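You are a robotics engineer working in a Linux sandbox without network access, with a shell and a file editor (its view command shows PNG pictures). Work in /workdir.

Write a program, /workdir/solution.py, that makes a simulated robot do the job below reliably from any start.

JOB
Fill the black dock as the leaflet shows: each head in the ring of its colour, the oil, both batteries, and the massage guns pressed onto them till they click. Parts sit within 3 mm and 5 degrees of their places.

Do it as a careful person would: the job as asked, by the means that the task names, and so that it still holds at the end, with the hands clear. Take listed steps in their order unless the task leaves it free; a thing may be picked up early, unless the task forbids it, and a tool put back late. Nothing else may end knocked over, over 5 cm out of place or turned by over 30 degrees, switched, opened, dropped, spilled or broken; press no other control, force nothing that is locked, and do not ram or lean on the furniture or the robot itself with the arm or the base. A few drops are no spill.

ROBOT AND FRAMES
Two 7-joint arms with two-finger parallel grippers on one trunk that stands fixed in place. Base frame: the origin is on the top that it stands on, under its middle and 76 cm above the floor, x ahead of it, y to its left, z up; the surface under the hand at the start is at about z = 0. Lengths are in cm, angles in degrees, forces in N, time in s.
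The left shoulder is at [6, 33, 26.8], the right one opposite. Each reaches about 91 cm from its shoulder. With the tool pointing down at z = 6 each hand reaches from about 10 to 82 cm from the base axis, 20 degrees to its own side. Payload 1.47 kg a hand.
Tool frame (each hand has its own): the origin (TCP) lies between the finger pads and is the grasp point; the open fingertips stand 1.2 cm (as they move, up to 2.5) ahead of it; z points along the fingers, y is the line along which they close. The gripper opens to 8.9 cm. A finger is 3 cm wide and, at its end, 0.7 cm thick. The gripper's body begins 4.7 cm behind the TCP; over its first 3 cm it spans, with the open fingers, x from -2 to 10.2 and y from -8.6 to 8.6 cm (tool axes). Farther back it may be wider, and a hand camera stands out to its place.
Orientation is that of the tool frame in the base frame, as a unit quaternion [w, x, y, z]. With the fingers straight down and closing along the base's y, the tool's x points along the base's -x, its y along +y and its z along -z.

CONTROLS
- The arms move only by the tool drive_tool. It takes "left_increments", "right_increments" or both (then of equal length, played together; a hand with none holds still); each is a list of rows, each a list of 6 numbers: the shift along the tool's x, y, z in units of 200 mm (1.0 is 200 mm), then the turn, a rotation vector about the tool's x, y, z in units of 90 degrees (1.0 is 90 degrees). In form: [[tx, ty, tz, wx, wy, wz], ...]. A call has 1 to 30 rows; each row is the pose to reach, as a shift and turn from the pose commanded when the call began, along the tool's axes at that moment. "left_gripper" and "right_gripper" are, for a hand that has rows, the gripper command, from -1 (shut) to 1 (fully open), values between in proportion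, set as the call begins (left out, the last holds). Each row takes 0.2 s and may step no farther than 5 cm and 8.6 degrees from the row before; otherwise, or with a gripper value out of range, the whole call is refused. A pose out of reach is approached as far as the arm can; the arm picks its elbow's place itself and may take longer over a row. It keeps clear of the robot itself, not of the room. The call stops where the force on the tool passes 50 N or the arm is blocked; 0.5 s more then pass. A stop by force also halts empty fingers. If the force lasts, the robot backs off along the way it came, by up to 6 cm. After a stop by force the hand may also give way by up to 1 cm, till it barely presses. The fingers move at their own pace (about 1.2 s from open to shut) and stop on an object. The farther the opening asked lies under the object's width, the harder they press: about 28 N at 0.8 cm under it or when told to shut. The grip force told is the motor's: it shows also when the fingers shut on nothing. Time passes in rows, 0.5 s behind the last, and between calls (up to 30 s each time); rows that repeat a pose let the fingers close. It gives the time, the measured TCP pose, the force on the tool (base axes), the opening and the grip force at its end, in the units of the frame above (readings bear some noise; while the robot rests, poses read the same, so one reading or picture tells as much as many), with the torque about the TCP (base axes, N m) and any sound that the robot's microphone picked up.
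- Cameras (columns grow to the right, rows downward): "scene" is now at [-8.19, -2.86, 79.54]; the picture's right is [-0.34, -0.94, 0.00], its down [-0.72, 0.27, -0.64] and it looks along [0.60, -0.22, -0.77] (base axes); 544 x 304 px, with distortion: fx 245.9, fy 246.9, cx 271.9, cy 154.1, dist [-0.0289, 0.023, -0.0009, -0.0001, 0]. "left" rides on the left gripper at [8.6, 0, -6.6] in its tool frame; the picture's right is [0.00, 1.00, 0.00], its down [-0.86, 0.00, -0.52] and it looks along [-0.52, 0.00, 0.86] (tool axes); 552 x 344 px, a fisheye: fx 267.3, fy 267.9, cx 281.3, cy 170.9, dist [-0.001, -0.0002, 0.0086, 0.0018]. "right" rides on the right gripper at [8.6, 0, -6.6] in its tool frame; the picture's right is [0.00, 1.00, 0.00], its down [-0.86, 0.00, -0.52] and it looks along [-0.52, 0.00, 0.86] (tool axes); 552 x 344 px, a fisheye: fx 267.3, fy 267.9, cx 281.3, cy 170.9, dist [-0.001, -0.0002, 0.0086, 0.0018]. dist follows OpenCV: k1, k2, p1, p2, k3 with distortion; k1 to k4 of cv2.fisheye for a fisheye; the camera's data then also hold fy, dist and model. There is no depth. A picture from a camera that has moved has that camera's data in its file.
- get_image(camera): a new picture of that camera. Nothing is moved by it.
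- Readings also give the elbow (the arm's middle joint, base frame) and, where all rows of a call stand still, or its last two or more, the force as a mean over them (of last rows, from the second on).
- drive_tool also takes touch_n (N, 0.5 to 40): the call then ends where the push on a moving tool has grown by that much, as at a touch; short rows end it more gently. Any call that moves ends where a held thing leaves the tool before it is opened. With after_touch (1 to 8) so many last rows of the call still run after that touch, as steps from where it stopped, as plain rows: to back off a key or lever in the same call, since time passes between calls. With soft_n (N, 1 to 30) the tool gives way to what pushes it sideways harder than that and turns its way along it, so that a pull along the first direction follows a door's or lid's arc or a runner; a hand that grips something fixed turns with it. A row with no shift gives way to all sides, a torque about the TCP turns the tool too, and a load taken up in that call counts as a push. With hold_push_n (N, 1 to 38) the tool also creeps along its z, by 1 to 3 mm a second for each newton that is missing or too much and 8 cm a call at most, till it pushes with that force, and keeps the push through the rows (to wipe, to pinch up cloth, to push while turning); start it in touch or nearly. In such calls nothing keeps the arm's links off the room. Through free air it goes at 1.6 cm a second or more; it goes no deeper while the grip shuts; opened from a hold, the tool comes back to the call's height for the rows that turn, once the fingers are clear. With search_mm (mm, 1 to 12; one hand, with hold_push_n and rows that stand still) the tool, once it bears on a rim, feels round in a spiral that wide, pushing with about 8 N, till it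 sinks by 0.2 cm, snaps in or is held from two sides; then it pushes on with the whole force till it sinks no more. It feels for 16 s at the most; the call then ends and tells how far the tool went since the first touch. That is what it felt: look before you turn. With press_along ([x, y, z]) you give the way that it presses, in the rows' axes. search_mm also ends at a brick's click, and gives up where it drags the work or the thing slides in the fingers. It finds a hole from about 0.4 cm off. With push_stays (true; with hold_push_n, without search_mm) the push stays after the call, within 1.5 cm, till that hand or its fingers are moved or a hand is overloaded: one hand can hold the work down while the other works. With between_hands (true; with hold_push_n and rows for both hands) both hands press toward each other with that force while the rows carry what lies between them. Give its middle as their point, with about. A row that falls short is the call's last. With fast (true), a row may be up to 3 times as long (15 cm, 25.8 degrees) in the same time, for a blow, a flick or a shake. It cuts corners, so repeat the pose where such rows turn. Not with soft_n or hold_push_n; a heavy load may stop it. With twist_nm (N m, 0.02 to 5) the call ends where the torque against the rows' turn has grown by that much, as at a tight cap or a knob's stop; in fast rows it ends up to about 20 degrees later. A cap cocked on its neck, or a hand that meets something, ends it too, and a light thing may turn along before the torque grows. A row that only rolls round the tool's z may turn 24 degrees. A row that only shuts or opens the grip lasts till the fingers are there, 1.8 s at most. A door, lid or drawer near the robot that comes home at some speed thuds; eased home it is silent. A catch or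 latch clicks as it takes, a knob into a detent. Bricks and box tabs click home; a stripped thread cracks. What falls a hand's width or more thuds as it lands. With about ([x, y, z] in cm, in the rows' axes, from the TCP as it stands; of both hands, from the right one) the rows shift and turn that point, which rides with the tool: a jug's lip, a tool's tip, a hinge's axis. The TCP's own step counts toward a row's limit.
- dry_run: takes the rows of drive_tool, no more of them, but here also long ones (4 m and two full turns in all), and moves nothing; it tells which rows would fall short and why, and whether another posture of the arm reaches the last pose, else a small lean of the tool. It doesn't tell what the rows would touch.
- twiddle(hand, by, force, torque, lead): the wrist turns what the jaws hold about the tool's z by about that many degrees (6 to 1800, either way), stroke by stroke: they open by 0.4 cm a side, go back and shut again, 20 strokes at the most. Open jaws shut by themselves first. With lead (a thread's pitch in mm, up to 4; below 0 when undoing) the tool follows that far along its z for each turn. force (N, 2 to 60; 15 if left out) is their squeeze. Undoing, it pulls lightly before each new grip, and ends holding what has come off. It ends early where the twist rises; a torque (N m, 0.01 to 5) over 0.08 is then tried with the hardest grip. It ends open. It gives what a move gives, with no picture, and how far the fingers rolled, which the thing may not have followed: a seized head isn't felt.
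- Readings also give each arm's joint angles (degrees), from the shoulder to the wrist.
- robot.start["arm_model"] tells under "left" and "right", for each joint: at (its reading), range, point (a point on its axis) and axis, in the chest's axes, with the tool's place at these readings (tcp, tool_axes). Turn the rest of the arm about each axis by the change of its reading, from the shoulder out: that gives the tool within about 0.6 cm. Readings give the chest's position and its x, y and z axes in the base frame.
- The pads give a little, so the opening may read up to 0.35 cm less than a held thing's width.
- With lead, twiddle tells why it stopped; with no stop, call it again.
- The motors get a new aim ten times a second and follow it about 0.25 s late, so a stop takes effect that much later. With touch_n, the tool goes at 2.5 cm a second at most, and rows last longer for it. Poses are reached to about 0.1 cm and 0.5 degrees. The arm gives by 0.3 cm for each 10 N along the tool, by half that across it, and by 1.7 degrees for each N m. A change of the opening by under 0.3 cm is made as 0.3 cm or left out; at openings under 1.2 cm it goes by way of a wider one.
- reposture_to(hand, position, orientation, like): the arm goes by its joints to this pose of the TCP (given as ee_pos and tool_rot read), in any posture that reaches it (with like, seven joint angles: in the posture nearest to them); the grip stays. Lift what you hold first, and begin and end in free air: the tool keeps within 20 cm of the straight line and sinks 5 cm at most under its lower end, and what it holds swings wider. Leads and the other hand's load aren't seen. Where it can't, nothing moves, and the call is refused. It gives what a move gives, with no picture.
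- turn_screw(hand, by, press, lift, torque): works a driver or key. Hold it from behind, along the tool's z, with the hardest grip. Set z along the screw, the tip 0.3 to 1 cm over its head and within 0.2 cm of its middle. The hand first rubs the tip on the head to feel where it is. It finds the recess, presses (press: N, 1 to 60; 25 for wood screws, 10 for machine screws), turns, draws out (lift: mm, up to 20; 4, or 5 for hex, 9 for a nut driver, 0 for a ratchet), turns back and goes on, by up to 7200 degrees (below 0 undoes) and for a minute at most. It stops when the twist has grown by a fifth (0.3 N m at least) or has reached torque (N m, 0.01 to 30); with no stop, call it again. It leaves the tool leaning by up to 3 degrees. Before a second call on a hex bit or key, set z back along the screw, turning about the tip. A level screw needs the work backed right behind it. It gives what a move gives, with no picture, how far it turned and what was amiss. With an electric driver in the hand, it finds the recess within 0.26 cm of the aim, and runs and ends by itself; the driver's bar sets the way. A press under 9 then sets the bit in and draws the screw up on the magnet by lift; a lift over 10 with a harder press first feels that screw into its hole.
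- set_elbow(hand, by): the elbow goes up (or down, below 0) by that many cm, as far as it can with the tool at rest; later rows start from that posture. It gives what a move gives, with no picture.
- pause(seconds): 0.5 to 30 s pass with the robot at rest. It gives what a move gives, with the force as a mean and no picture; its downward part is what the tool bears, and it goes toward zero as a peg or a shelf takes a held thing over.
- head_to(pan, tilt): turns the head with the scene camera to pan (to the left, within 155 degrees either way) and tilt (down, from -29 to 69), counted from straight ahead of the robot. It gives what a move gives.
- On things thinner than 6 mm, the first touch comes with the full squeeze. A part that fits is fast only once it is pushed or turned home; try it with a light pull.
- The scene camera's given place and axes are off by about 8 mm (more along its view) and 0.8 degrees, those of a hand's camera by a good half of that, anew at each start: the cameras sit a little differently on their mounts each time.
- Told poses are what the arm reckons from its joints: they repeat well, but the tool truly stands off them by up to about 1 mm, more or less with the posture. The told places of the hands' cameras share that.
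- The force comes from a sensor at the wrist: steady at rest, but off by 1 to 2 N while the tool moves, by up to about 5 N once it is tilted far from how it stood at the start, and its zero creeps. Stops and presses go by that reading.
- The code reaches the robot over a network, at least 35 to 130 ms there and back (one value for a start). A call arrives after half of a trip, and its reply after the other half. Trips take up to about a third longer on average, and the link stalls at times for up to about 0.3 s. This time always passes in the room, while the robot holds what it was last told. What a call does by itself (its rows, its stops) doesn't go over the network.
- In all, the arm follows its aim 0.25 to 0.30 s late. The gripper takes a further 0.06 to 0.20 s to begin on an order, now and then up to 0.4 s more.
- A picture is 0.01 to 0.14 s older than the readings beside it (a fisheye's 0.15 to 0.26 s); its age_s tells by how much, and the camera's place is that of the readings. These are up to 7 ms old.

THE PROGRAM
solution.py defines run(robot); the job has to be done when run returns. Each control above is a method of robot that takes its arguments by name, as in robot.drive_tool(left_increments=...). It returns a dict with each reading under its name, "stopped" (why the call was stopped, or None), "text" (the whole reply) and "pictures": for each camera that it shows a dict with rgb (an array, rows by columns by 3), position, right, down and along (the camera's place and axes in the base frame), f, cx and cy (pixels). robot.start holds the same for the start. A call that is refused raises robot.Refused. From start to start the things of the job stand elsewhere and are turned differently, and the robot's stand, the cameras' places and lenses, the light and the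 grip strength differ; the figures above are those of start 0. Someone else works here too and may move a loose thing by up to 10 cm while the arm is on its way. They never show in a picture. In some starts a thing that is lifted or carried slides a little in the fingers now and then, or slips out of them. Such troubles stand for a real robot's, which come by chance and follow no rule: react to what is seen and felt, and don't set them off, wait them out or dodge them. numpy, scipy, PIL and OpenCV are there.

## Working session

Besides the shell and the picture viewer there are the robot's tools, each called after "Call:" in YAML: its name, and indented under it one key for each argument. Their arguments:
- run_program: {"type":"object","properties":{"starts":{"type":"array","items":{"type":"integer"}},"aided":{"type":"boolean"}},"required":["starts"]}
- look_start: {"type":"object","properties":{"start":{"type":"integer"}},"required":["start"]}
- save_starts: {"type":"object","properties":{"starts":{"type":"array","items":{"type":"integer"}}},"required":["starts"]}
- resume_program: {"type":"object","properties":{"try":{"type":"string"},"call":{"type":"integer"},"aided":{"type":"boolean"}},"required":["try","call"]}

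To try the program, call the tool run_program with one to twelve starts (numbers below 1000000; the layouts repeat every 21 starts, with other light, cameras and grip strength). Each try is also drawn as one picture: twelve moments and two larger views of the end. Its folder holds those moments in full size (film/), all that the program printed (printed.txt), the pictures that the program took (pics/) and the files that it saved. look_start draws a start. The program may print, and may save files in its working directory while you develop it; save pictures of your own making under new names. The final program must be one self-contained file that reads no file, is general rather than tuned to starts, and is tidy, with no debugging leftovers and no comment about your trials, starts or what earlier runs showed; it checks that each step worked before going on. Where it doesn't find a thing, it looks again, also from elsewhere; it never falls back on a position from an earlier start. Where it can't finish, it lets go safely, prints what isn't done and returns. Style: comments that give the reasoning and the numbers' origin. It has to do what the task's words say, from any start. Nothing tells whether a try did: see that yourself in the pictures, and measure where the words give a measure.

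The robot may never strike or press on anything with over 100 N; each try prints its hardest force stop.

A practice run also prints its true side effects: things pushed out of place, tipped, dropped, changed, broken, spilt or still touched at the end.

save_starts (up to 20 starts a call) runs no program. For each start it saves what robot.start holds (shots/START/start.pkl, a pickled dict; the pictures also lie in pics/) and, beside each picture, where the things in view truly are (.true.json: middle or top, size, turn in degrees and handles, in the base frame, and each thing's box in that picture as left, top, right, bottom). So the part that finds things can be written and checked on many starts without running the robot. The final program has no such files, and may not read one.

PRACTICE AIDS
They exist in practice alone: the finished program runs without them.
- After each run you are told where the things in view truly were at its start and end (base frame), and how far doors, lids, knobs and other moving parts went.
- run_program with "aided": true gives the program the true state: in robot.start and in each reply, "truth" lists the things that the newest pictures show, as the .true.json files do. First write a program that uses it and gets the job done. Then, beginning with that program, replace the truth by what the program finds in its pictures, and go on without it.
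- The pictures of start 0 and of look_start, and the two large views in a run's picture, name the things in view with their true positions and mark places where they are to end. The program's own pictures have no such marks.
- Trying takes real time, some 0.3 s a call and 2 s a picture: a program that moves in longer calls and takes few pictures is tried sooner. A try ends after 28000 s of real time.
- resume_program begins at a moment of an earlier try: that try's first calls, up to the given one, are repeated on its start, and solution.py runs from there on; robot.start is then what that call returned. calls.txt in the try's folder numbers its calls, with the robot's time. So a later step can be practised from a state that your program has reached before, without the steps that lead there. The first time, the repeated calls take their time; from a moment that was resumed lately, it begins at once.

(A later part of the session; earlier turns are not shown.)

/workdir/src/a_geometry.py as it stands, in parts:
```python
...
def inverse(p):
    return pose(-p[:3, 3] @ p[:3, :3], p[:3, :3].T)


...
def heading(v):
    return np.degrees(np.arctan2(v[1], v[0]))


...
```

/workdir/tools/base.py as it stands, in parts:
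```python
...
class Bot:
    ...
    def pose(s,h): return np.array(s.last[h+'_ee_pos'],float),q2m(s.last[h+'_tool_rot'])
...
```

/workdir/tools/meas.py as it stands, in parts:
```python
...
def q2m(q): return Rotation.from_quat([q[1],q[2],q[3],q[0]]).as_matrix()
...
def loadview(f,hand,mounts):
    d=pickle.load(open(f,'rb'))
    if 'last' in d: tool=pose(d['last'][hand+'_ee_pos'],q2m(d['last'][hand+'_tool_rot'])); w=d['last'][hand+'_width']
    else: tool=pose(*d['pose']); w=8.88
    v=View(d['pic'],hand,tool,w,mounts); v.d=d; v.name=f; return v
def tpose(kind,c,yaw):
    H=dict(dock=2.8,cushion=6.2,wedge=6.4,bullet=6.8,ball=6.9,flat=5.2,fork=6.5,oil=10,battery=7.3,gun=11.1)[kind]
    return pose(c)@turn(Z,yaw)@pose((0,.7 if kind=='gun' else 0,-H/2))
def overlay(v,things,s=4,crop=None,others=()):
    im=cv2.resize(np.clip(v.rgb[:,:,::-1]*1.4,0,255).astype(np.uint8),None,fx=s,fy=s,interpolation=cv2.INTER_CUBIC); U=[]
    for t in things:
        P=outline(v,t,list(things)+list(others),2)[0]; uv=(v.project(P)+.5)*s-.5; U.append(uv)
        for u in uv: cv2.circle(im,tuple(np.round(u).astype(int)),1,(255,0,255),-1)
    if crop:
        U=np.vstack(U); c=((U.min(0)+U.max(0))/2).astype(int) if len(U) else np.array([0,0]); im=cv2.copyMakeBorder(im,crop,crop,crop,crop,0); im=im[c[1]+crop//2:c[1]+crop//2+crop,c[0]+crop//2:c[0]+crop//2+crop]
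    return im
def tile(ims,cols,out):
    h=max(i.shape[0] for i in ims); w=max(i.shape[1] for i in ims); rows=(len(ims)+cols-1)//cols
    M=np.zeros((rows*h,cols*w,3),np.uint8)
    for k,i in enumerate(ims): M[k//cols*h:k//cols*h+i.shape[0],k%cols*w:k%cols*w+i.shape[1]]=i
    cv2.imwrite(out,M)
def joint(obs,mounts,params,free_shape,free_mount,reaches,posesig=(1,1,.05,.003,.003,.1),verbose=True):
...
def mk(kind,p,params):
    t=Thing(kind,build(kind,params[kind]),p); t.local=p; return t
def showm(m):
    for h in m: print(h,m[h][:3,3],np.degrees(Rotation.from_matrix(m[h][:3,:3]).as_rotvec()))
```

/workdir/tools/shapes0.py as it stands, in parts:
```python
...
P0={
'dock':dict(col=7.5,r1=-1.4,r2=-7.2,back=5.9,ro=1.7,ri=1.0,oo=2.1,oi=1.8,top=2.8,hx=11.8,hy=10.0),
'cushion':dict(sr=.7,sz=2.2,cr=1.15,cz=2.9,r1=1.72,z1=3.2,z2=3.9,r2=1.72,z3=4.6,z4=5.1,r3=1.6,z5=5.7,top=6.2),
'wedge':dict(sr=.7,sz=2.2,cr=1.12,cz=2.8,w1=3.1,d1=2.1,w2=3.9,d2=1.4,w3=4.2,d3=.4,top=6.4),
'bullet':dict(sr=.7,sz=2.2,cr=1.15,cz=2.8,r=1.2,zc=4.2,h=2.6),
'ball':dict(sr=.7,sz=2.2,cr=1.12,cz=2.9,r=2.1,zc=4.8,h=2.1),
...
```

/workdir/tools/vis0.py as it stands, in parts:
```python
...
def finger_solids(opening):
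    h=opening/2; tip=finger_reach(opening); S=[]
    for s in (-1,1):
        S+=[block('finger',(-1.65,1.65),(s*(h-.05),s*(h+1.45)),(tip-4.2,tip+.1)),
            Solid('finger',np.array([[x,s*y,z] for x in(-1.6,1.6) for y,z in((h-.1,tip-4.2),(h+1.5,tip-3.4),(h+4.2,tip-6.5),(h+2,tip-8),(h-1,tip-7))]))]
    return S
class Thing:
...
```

```bash
cd /workdir; sed -i "s/back=5.9,ro=1.7,ri=1.0,oo=2.1,oi=1.8,top=2.8,hx=11.8,hy=10.0/back=6.0,ro=1.68,ri=1.0,oo=2.11,oi=1.86,top=2.6,hx=11.78,hy=9.98/" tools/shapes0.py; cat > /tmp/a.py <<'E'
exec(open('/workdir/tools/meas.py').read())
params={k:dict(v) for k,v in P0.items()}; I4=np.eye(4); D='/workdir/runs/011_start0/'
m={'left':I4.copy(),'right':I4.copy()}
VR=[loadview(D+f'p_dr{i}.pkl','right',m) for i in range(6)]; VL=[loadview(D+f'p_dl{i}.pkl','left',m) for i in range(2)]
TR=[loadview(D+f'p_tr{i}.pkl','right',m) for i in range(6)]; TL=[loadview(D+f'p_tl{i}.pkl','left',m) for i in range(7)]
d=mk('dock',tpose('dock',[51.3,-27.1,1.4],10),params)
joint([(v,d,[],I4) for v in VR+VL+TL],m,params,[],['right','left'],[12,10,8,5,3]); showm(m)
R=[mk(k,tpose(k,c,y),params) for k,c,y in (('bullet',[63.5,-47.4,3.8],87),('wedge',[62.8,-63.4,3.6],87),('cushion',[61.7,-52.3,3.5],107),('oil',[54.9,-44.4,5.4],87),('battery',[54.0,-65.4,4.05],87),('gun',[54.4,-54.9,5.95],177))]
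L=[mk(k,tpose(k,c,y),params) for k,c,y in (('ball',[62,-4.9,3.85],94),('flat',[60.8,11.1,3],94),('fork',[58.8,2.9,3.65],142),('battery',[52,12.9,4.05],94),('gun',[52.7,2.4,5.95],4))]
for t in R+L: t.sig=(1,1,.01,.003,.003,.05)
obs=[(v,t,R,I4) for v in TR for t in R]+[(v,t,L,I4) for v in TL for t in L]
joint(obs,m,params,[],[],[6,4])
H=[]; hobs={}
for t in R+[L[0],L[2]]:
    at=loadview(D+f'p_{t.kind}_at.pkl','right',m); hv=loadview(D+f'p_{t.kind}_held.pkl','right',m)
    h=mk(t.kind,inverse(at.fingers.pose)@t.local,params); h.sig=(.3,.3,.1,.02,.02,.05); H.append(h); o=[(hv,h,[],hv.fingers.pose)]
    for k in range(4):
        v=loadview(D+f'p_{t.kind}_{k}.pkl','left',m); tool=pose(v.d['last']['right_ee_pos'],q2m(v.d['last']['right_tool_rot']))
        o.append((v,h,[Thing('f',finger_solids(v.d['last']['right_width']),tool)],tool))
    hobs[t.kind]=o; joint(o,m,params,[],[],[6,4,3],verbose=False)
for k in params:
    if k=='dock': continue
    joint([o for o in obs if o[1].kind==k]+hobs.get(k,[]),m,params,[k],[],[4,3,2,2]); print(k,{a:round(float(v),2) for a,v in params[k].items()})
for t in R+L: print(t.kind,t.local[:3,3],heading(t.local[:3,0]).round(1))
ims=[]
for k,o in hobs.items():
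    for i in (0,1,2):
        v,h,oth,base=o[i]; h.pose=base@h.local; ims.append(overlay(v,[h],s=(4 if i else 2.2)*(.55 if k in('gun','oil') else .8 if k=='battery' else 1),crop=310,others=oth))
tile(ims,6,'/workdir/v/a.png')
pickle.dump((params,m),open('/workdir/v/m0.pkl','wb'))
E
time python3 /tmp/a.py
```

```text
n 6110 med 0.217 <1px 0.9
left [-0.41 -0.    1.  ] [ 0.23 -0.41  0.81]
right [-0.13 -0.32  0.01] [-0.18  0.07  0.22]
n 7112 med 0.675 <1px 0.64
n 786 med 0.338 <1px 0.84
cushion {'sr': 0.69, 'sz': 2.16, 'cr': 1.09, 'cz': 2.94, 'r1': 1.69, 'z1': 3.1, 'z2': 3.85, 'r2': 1.69, 'z3': 4.3, 'z4': 5.05, 'r3': 1.63, 'z5': 5.66, 'top': 5.87}
n 811 med 0.484 <1px 0.73
wedge {'sr': 0.69, 'sz': 2.13, 'cr': 1.1, 'cz': 2.64, 'w1': 3.45, 'd1': 2.14, 'w2': 4.13, 'd2': 1.31, 'w3': 4.48, 'd3': 0.52, 'top': 6.35}
n 597 med 0.325 <1px 0.85
bullet {'sr': 0.68, 'sz': 2.15, 'cr': 1.09, 'cz': 2.8, 'r': 1.2, 'zc': 3.75, 'h': 2.87}
n 880 med 0.419 <1px 0.79
ball {'sr': 0.69, 'sz': 2.12, 'cr': 1.1, 'cz': 2.75, 'r': 2.09, 'zc': 4.72, 'h': 2.08}
n 398 med 0.488 <1px 0.78
flat {'sr': 0.51, 'sz': 2.05, 'cr': 1.31, 'cz': 2.9, 'r': 1.82, 'z0': 3.4, 'r0': 1.5, 'z1': 3.37, 'z2': 4.93, 'top': 4.94, 'rt': 1.88}
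n 1053 med 0.425 <1px 0.8
fork {'sr': 0.69, 'sz': 2.17, 'cr': 1.07, 'cz': 2.97, 'bx': 1.39, 'bz': 6.07, 'br': 0.75, 'pr': 0.65, 'pz': 4.03, 'px': 1.41, 'mz': 3.38, 'mr': 0.59, 'mx': 1.09}
n 1452 med 0.311 <1px 0.87
oil {'r': 1.71, 'z1': 2.5, 'z2': 7.02, 'z3': 7.22, 'r4': 1.41, 'z4': 8.09, 'r5': 0.76, 'z5': 8.28, 'rc': 1.05, 'top': 9.77}
n 1610 med 0.281 <1px 0.89
battery {'w': 3.36, 'd': 3.98, 'c': 0.84, 'h': 5.46, 'pw': 2.15, 'pd': 2.76, 'pc': 0.4, 'top': 7.02}
n 4136 med 0.4 <1px 0.81
gun {'w': 3.51, 'd': 4.05, 'c': 0.98, 'w2': 3.14, 'd2': 3.8, 'zm': 4.3, 'zb': 8.48, 'r': 2.47, 'rear': -5.24, 'b0': 1.25, 'b1': 1.7, 'n0': 3.18, 'n1': 4.05, 'rn1': 2.16, 'n2': 4.75, 'rn2': 1.46, 'rs': 1.02, 'tip': 6.17, 'rb': 2.45, 'rc': 1.48}
bullet [ 63.47 -47.46   0.39] 85.2
wedge [ 62.69 -63.39   0.38] 88.3
cushion [ 61.63 -52.27   0.38] 109.1
oil [ 54.94 -44.44   0.37] 88.9
battery [ 53.88 -65.39   0.37] 86.8
gun [ 54.34 -55.39   0.35] 177.3
ball [61.99 -4.8   0.38] 93.8
flat [60.95 11.21  0.4 ] 96.2
fork [58.86  2.96  0.38] 139.9
battery [52.08 13.06  0.4 ] 94.1
gun [52.76  3.06  0.39] 4.2
real	0m10.050s
user	0m10.940s
sys	0m0.533s
```

View /workdir/v/a.png

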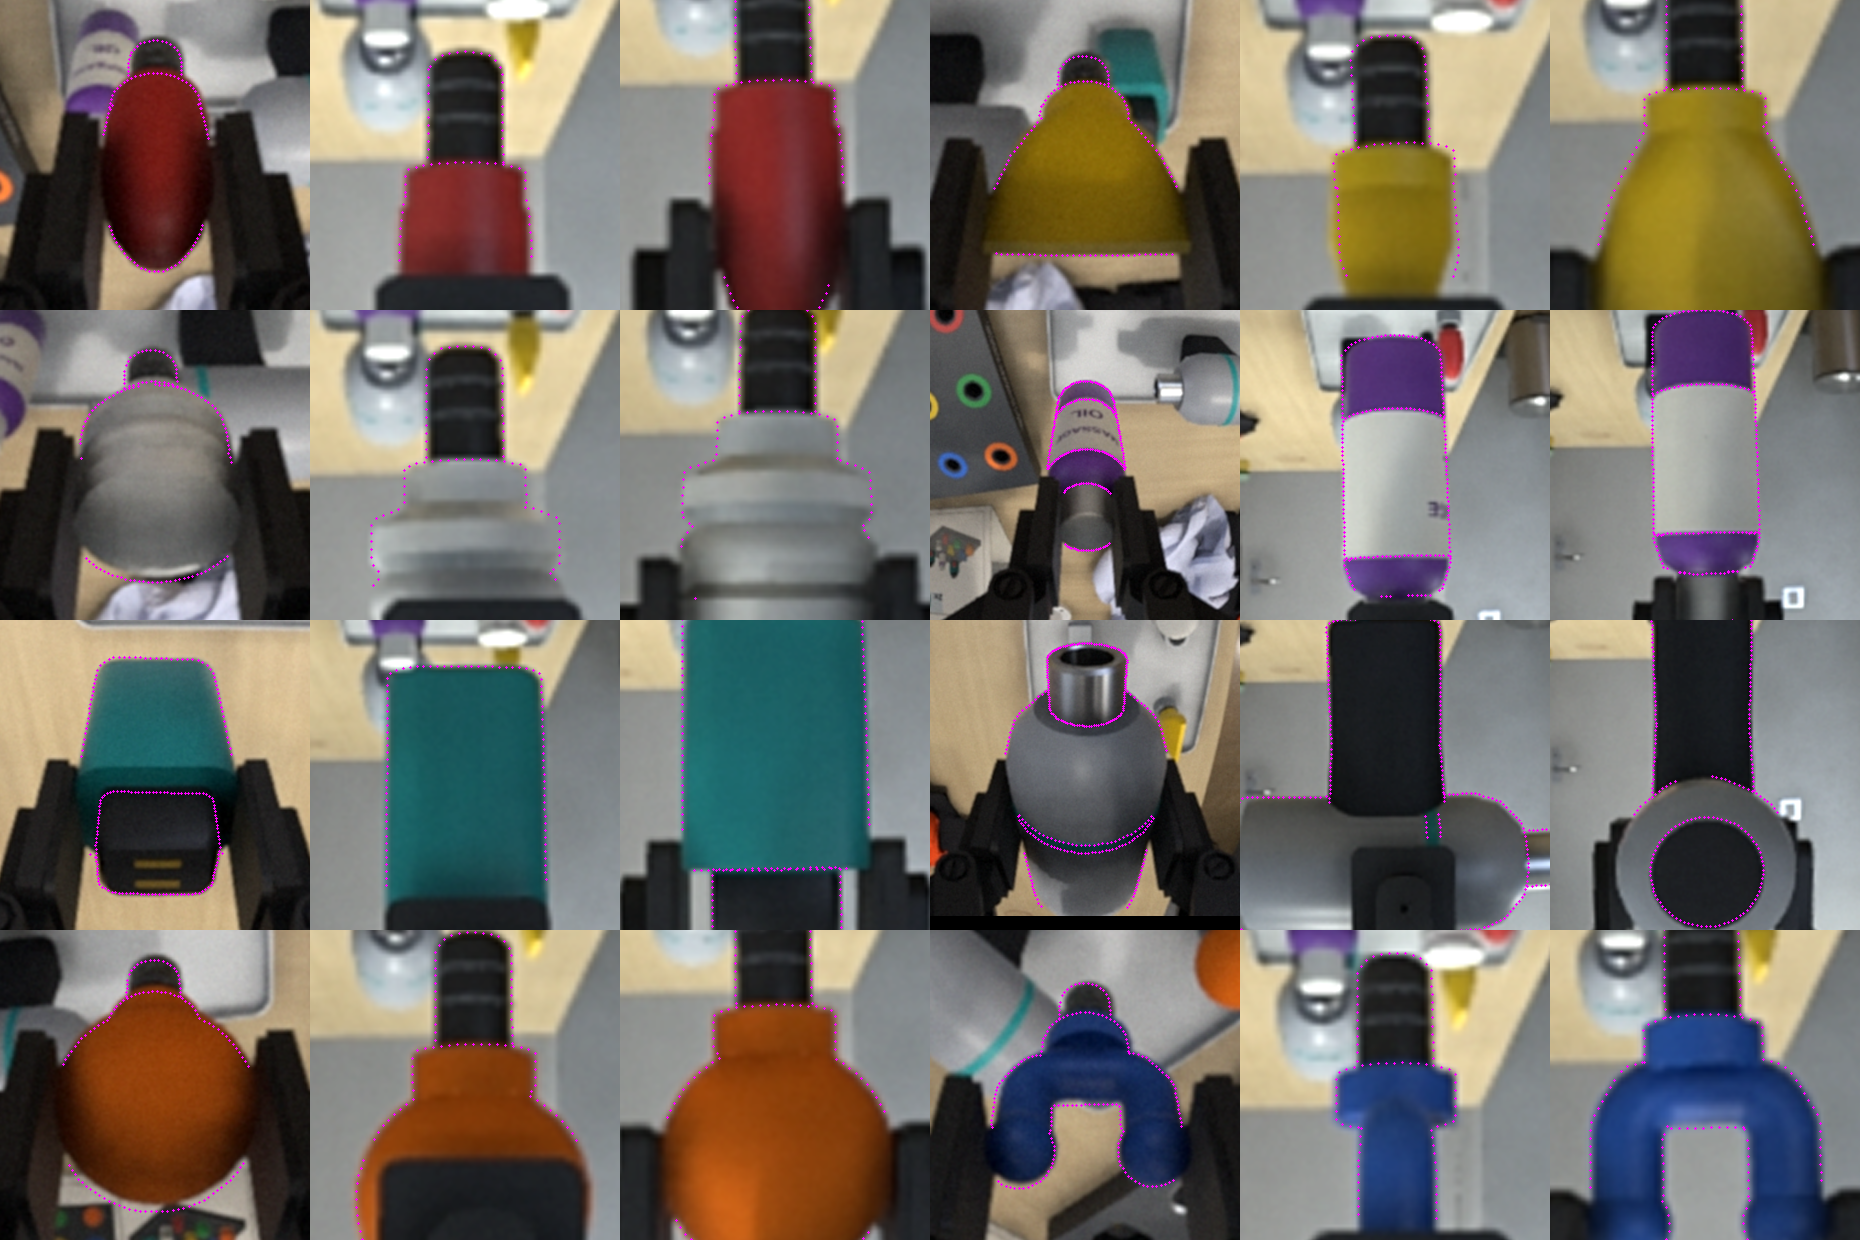

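```bash
cd /workdir; ls; ls tools src runs v | head -100; cat tools/base.py; cat src/a_geometry.py
```

```text
pics
runs
shots
solution.py
src
start0
tools
v
runs:
002_start1
004_start0
005_start0
006_start2
007_start5
008_start0
009_start0
010_start0
011_start0

src:
a_geometry.py

tools:
base.py
e1.py
lay.py
meas.py
mont.py
pk.py
rect.py
shapes0.py
vis0.py

v:
a.png
b.png
c.png
m0.pkl
m2.pkl
import numpy as np, cv2, json, pickle, time
from scipy.spatial.transform import Rotation as Rot
DOWN=np.diag([-1.,1.,-1.])
def rz(a): return Rot.from_euler('z',a,degrees=True).as_matrix()
def ry(a): return Rot.from_euler('y',a,degrees=True).as_matrix()
def rx(a): return Rot.from_euler('x',a,degrees=True).as_matrix()
def q2m(q): return Rot.from_quat([q[1],q[2],q[3],q[0]]).as_matrix()
def m2q(R):
    q=Rot.from_matrix(R).as_quat(); return [float(q[3]),float(q[0]),float(q[1]),float(q[2])]
class Bot:
    def __init__(s,robot): s.r=robot; s.last=robot.start; s.n=0
    def pose(s,h): return np.array(s.last[h+'_ee_pos'],float),q2m(s.last[h+'_tool_rot'])
    def move(s,h,p=None,R=None,grip=None,step=4.5,turn=8.,hold=0,**kw):
        p0,R0=s.pose(h)
        p=p0 if p is None else np.array(p,float); R=R0 if R is None else R
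        d=R0.T@(p-p0); w=Rot.from_matrix(R0.T@R).as_rotvec(degrees=True)
        n=int(max(1,np.ceil(np.linalg.norm(d)/step),np.ceil(np.linalg.norm(w)/turn)))
        if n+hold>30:
            f=.5; s.move(h,p0+f*(p-p0),R0@Rot.from_rotvec(w*f,degrees=True).as_matrix(),grip,step,turn,**kw)
            if s.last['stopped']: return s.last
            return s.move(h,p,R,grip,step,turn,hold,**kw)
        rows=[[float(v) for v in np.r_[d*k/n/20,w*k/n/90]] for k in list(range(1,n+1))+[n]*hold]
        a={h+'_increments':rows}
        if grip is not None: a[h+'_gripper']=grip
        s.last=s.r.drive_tool(**a,**kw)
        print('move',h,np.round(p,2),'->',s.last[h+'_ee_pos'],'rot err %.1f'%np.degrees(Rot.from_matrix(s.pose(h)[1].T@R).magnitude()),'F',s.last[h+'_wrist_force'],'T',s.last[h+'_wrist_torque'],'w',s.last[h+'_width'],s.last[h+'_finger_force'],'J',s.last[h+'_joint angles'],'t',s.last['time'],s.last['stopped'] or '',s.last.get('sound') or '')
        return s.last
    def pic(s,h,tag=None):
        r=s.r.get_image(camera=h); p=r['pictures'][h]
        pickle.dump(dict(pic=p,truth=r.get('truth'),pose=s.pose(h) if h!='scene' else None),open('p_%s.pkl'%(tag or s.n),'wb')); s.n+=1
        return r
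CAM=np.array([8.6,0,-6.6]); CAL=np.array([-.517,0,.856])
def viewpose(target,dist,yaw,pitch):
    # pitch: camera's angle from straight down
    R=rz(yaw)@ry(-(pitch-31.1))@DOWN
    return np.array(target,float)-R@(CAL*dist+CAM),R
def frames(model,q):
    # returns joint points, axes (base frame) and tool pose
    T=np.eye(4); P=[];A=[]; off=np.array([0,0,26.79])
    for i in range(7):
        p=np.array(model['point'][i])+off; a=np.array(model['axis'][i])
        P.append(T[:3,:3]@p+T[:3,3]); A.append(T[:3,:3]@a)
        M=np.eye(4); M[:3,:3]=Rot.from_rotvec(a/np.linalg.norm(a)*(q[i]-model['at'][i]),degrees=True).as_matrix(); M[:3,3]=p-M[:3,:3]@p
        T=T@M
    return np.array(P),np.array(A),T[:3,:3]@(np.array(model['tcp'])+off)+T[:3,3],T[:3,:3]@np.array(model['tool_axes']).T
def proj(pic,X):
    d=(np.atleast_2d(X)-pic['position'])@np.array([pic['right'],pic['down'],pic['along']]).T
    k=pic['dist']
    if pic['model']=='fisheye':
        r=np.hypot(d[:,0],d[:,1])+1e-12; t=np.arctan2(r,d[:,2]); td=t*(1+k[0]*t**2+k[1]*t**4+k[2]*t**6+k[3]*t**8); x=d[:,0]*td/r; y=d[:,1]*td/r
    else:
        a=d[:,0]/d[:,2]; b=d[:,1]/d[:,2]; r2=a*a+b*b; g=1+k[0]*r2+k[1]*r2**2+k[4]*r2**3
        x=a*g+2*k[2]*a*b+k[3]*(r2+2*a*a); y=b*g+k[2]*(r2+2*b*b)+2*k[3]*a*b
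    return np.c_[x*pic['f']+pic['cx'],y*pic['fy']+pic['cy']]
def lookat(cam,target,up=(0,0,1),roll=0):
    # tool pose whose camera at cam looks at target; picture's down = 'up' direction projected
    a=np.array(target,float)-cam; a/=np.linalg.norm(a); d=np.array(up,float); d-=a*(a@d); d/=np.linalg.norm(d); r=np.cross(d,a)
    C=np.array([[0,1,0],[-.856,0,-.517],[-.517,0,.856]]).T; C=C/np.linalg.norm(C,axis=0)
    R=np.c_[r,d,a]@C.T
    u,_,v=np.linalg.svd(R); R=u@v
    return np.array(cam,float)-R@CAM,R
def repo(b,h,p,R,like):
    b.last=b.r.reposture_to(hand=h,position=[float(v) for v in p],orientation=m2q(R),like=[float(v) for v in like])
    print('repo',h,b.last[h+'_ee_pos'],b.last[h+'_joint angles'],b.last['time'],b.last['stopped'])
def both(b,cam,tag):
    b.last=b.r.pause(seconds=1.0)
    r=b.r.get_image(camera=cam)
    pickle.dump(dict(pic=r['pictures'][cam],truth=r.get('truth'),last={k:v for k,v in b.last.items() if k not in('pictures',)},model=b.r.start['arm_model']),open('p_%s.pkl'%tag,'wb'))
JP=np.array([[0,0,0],[0,0,0],[0,0,29.3],[5.25,0,29.3],[-2.5,0,63.55],[-2.5,0,63.55],[-10.1,0,73.25]]); JA=np.array([[0,0,1.],[0,1,0]]*3+[[0,0,1.]])
SH={'left':np.array([6,33,26.79]),'right':np.array([6,-33,26.79])}
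SG={'left':np.array([-1,1,-1,1,-1,1,-1.]),'right':np.ones(7)}
def fk(h,q):
    q=np.radians(q)*SG[h]; R=np.eye(3); t=SH[h].copy(); L=[];P=[];A=[]
    for i in range(7):
        P.append(R@JP[i]+t); A.append(R@JA[i]*SG[h][i]); c,s=np.cos(q[i]),np.sin(q[i])
        M=np.array([[c,-s,0],[s,c,0],[0,0,1]]) if i%2==0 else np.array([[c,0,s],[0,1,0],[-s,0,c]])
        t=t+R@(JP[i]-M@JP[i]); R=R@M; L.append((R,t))
    return R@np.array([-10.1,0,88.24])+t,R@np.diag([-1.,-1,1]),np.array(P),np.array(A),L
def ik(h,p,R,q,j3=None,it=60,W=None):
    q=np.array(q,float); W=np.ones(7) if W is None else W
    for _ in range(it):
        p0,R0,P,A,L=fk(h,q); e=np.r_[(p-p0)/100,Rot.from_matrix(R@R0.T).as_rotvec()]
        J=np.r_[np.cross(A,p0-P).T/100,A.T]
        if j3 is not None: J=np.r_[J,[[0,0,.3,0,0,0,0]]]; e=np.r_[e,.3*np.radians(j3-q[2])]
        d=W*(J.T@np.linalg.solve((J*W)@J.T+1e-5*np.eye(len(e)),e)); d*=min(1,.2/(np.abs(d).max()+1e-12)); q+=np.degrees(d)
        if np.abs(e).max()<1e-5: break
    return q,np.abs(e).max()
def go(b,h,p,R,seed=None,j3=0):
    q,e=ik(h,np.array(p,float),R,b.last[h+'_joint angles'] if seed is None else seed,j3)
    assert e<1e-3,(q,e)
    q=(q+180)%360-180
    repo(b,h,p,R,q)
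import itertools

import cv2
import numpy as np
from scipy.spatial import ConvexHull
from scipy.spatial.transform import Rotation

# ---------------------------------------------------------------------------------------------
# Geometry. Lengths are in cm, angles in degrees, poses are 4 x 4 matrices.
# ---------------------------------------------------------------------------------------------

X, Y, Z = np.eye(3)


def unit(v):
    return v / (np.linalg.norm(v, axis=-1, keepdims=True) + 1e-12)


def pose(position=(0, 0, 0), axes=np.eye(3)):
    result = np.eye(4)
    result[:3, :3], result[:3, 3] = axes, position
    return result


def turn(axis, degrees):
    return pose(axes=Rotation.from_rotvec(axis * np.radians(degrees)).as_matrix())


def inverse(p):
    return pose(-p[:3, 3] @ p[:3, :3], p[:3, :3].T)


def apply(p, points):
    return points @ p[:3, :3].T + p[:3, 3]


def angle_between(a, b):
    return np.degrees(np.arccos(np.clip(unit(a) @ unit(b), -1, 1)))


def heading(v):
    return np.degrees(np.arctan2(v[1], v[0]))


def wrap(degrees, period=360):
    return (degrees + period / 2) % period - period / 2


def gap(a, b):
    """The distance and the angle between two poses."""
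    cosine = (np.trace(a[:3, :3].T @ b[:3, :3]) - 1) / 2
    return np.linalg.norm(a[:3, 3] - b[:3, 3]), np.degrees(np.arccos(np.clip(cosine, -1, 1)))


class Solid:
    """A convex piece of one colour, kept as its corners and as the planes of its faces."""

    def __init__(self, colour, corners):
        hull = ConvexHull(corners)
        self.colour = colour
        self.corners = hull.points[hull.vertices]
        self.triangles = hull.points[hull.simplices]
        self.normals = hull.equations[:, :3]
        self.planes = np.unique(hull.equations.round(4), axis=0)
        self.centre = (self.corners.min(0) + self.corners.max(0)) / 2
        self.radius = np.linalg.norm(self.corners - self.centre, axis=1).max()

    def distance(self, points):
        """How far points lie outside (below 0: inside); off a corner it errs on the near side."""
        return (points @ self.planes[:, :3].T + self.planes[:, 3]).max(1)

    def entry(self, eye, rays):
        """How far from the eye each ray enters the piece (inf: it passes by)."""
        depth = np.full(len(rays), np.inf)
        to_centre = self.centre - eye
        near = np.flatnonzero(to_centre @ to_centre - (rays @ to_centre) ** 2 < self.radius ** 2)
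        if len(near):
            slope = rays[near] @ self.planes[:, :3].T + 1e-12
            reach = -(self.planes[:, :3] @ eye + self.planes[:, 3]) / slope
            first = np.where(slope < 0, reach, 0).max(1)
            last = np.where(slope > 0, reach, np.inf).min(1)
            depth[near] = np.where(first < last, first, np.inf)
        return depth


def section(z, width, depth, corner=None):
    """A level outline about the z axis: an ellipse, or a rectangle with rounded corners."""
    a = np.radians(np.arange(28) * 360 / 28 + 180 / 28)
    c, s = np.cos(a), np.sin(a)
    if corner is None:
        return np.c_[width / 2 * c, depth / 2 * s, np.full(28, z)] * [1.004, 1.004, 1]
    return np.c_[np.sign(c) * (width / 2 - corner) + corner * c,
                 np.sign(s) * (depth / 2 - corner) + corner * s, np.full(28, z)]


def loft(colour, sections, at=np.eye(4)):
    return Solid(colour, apply(at, np.vstack([section(*s) for s in sections])))


def lathe(colour, profile, at=np.eye(4)):
    """A turned piece from (height, radius) pairs."""
    return loft(colour, [(z, 2 * r, 2 * r) for z, r in profile], at)


def egg(z, radius, half_height, start=-80):
    """The profile of an ellipsoid, from the latitude start to its top."""
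    a = np.radians(np.linspace(start, 84, 10))
    return list(zip(z + half_height * np.sin(a), radius * np.cos(a)))


def block(colour, xs, ys, zs):
    return Solid(colour, np.array(list(itertools.product(xs, ys, zs)), float))
```

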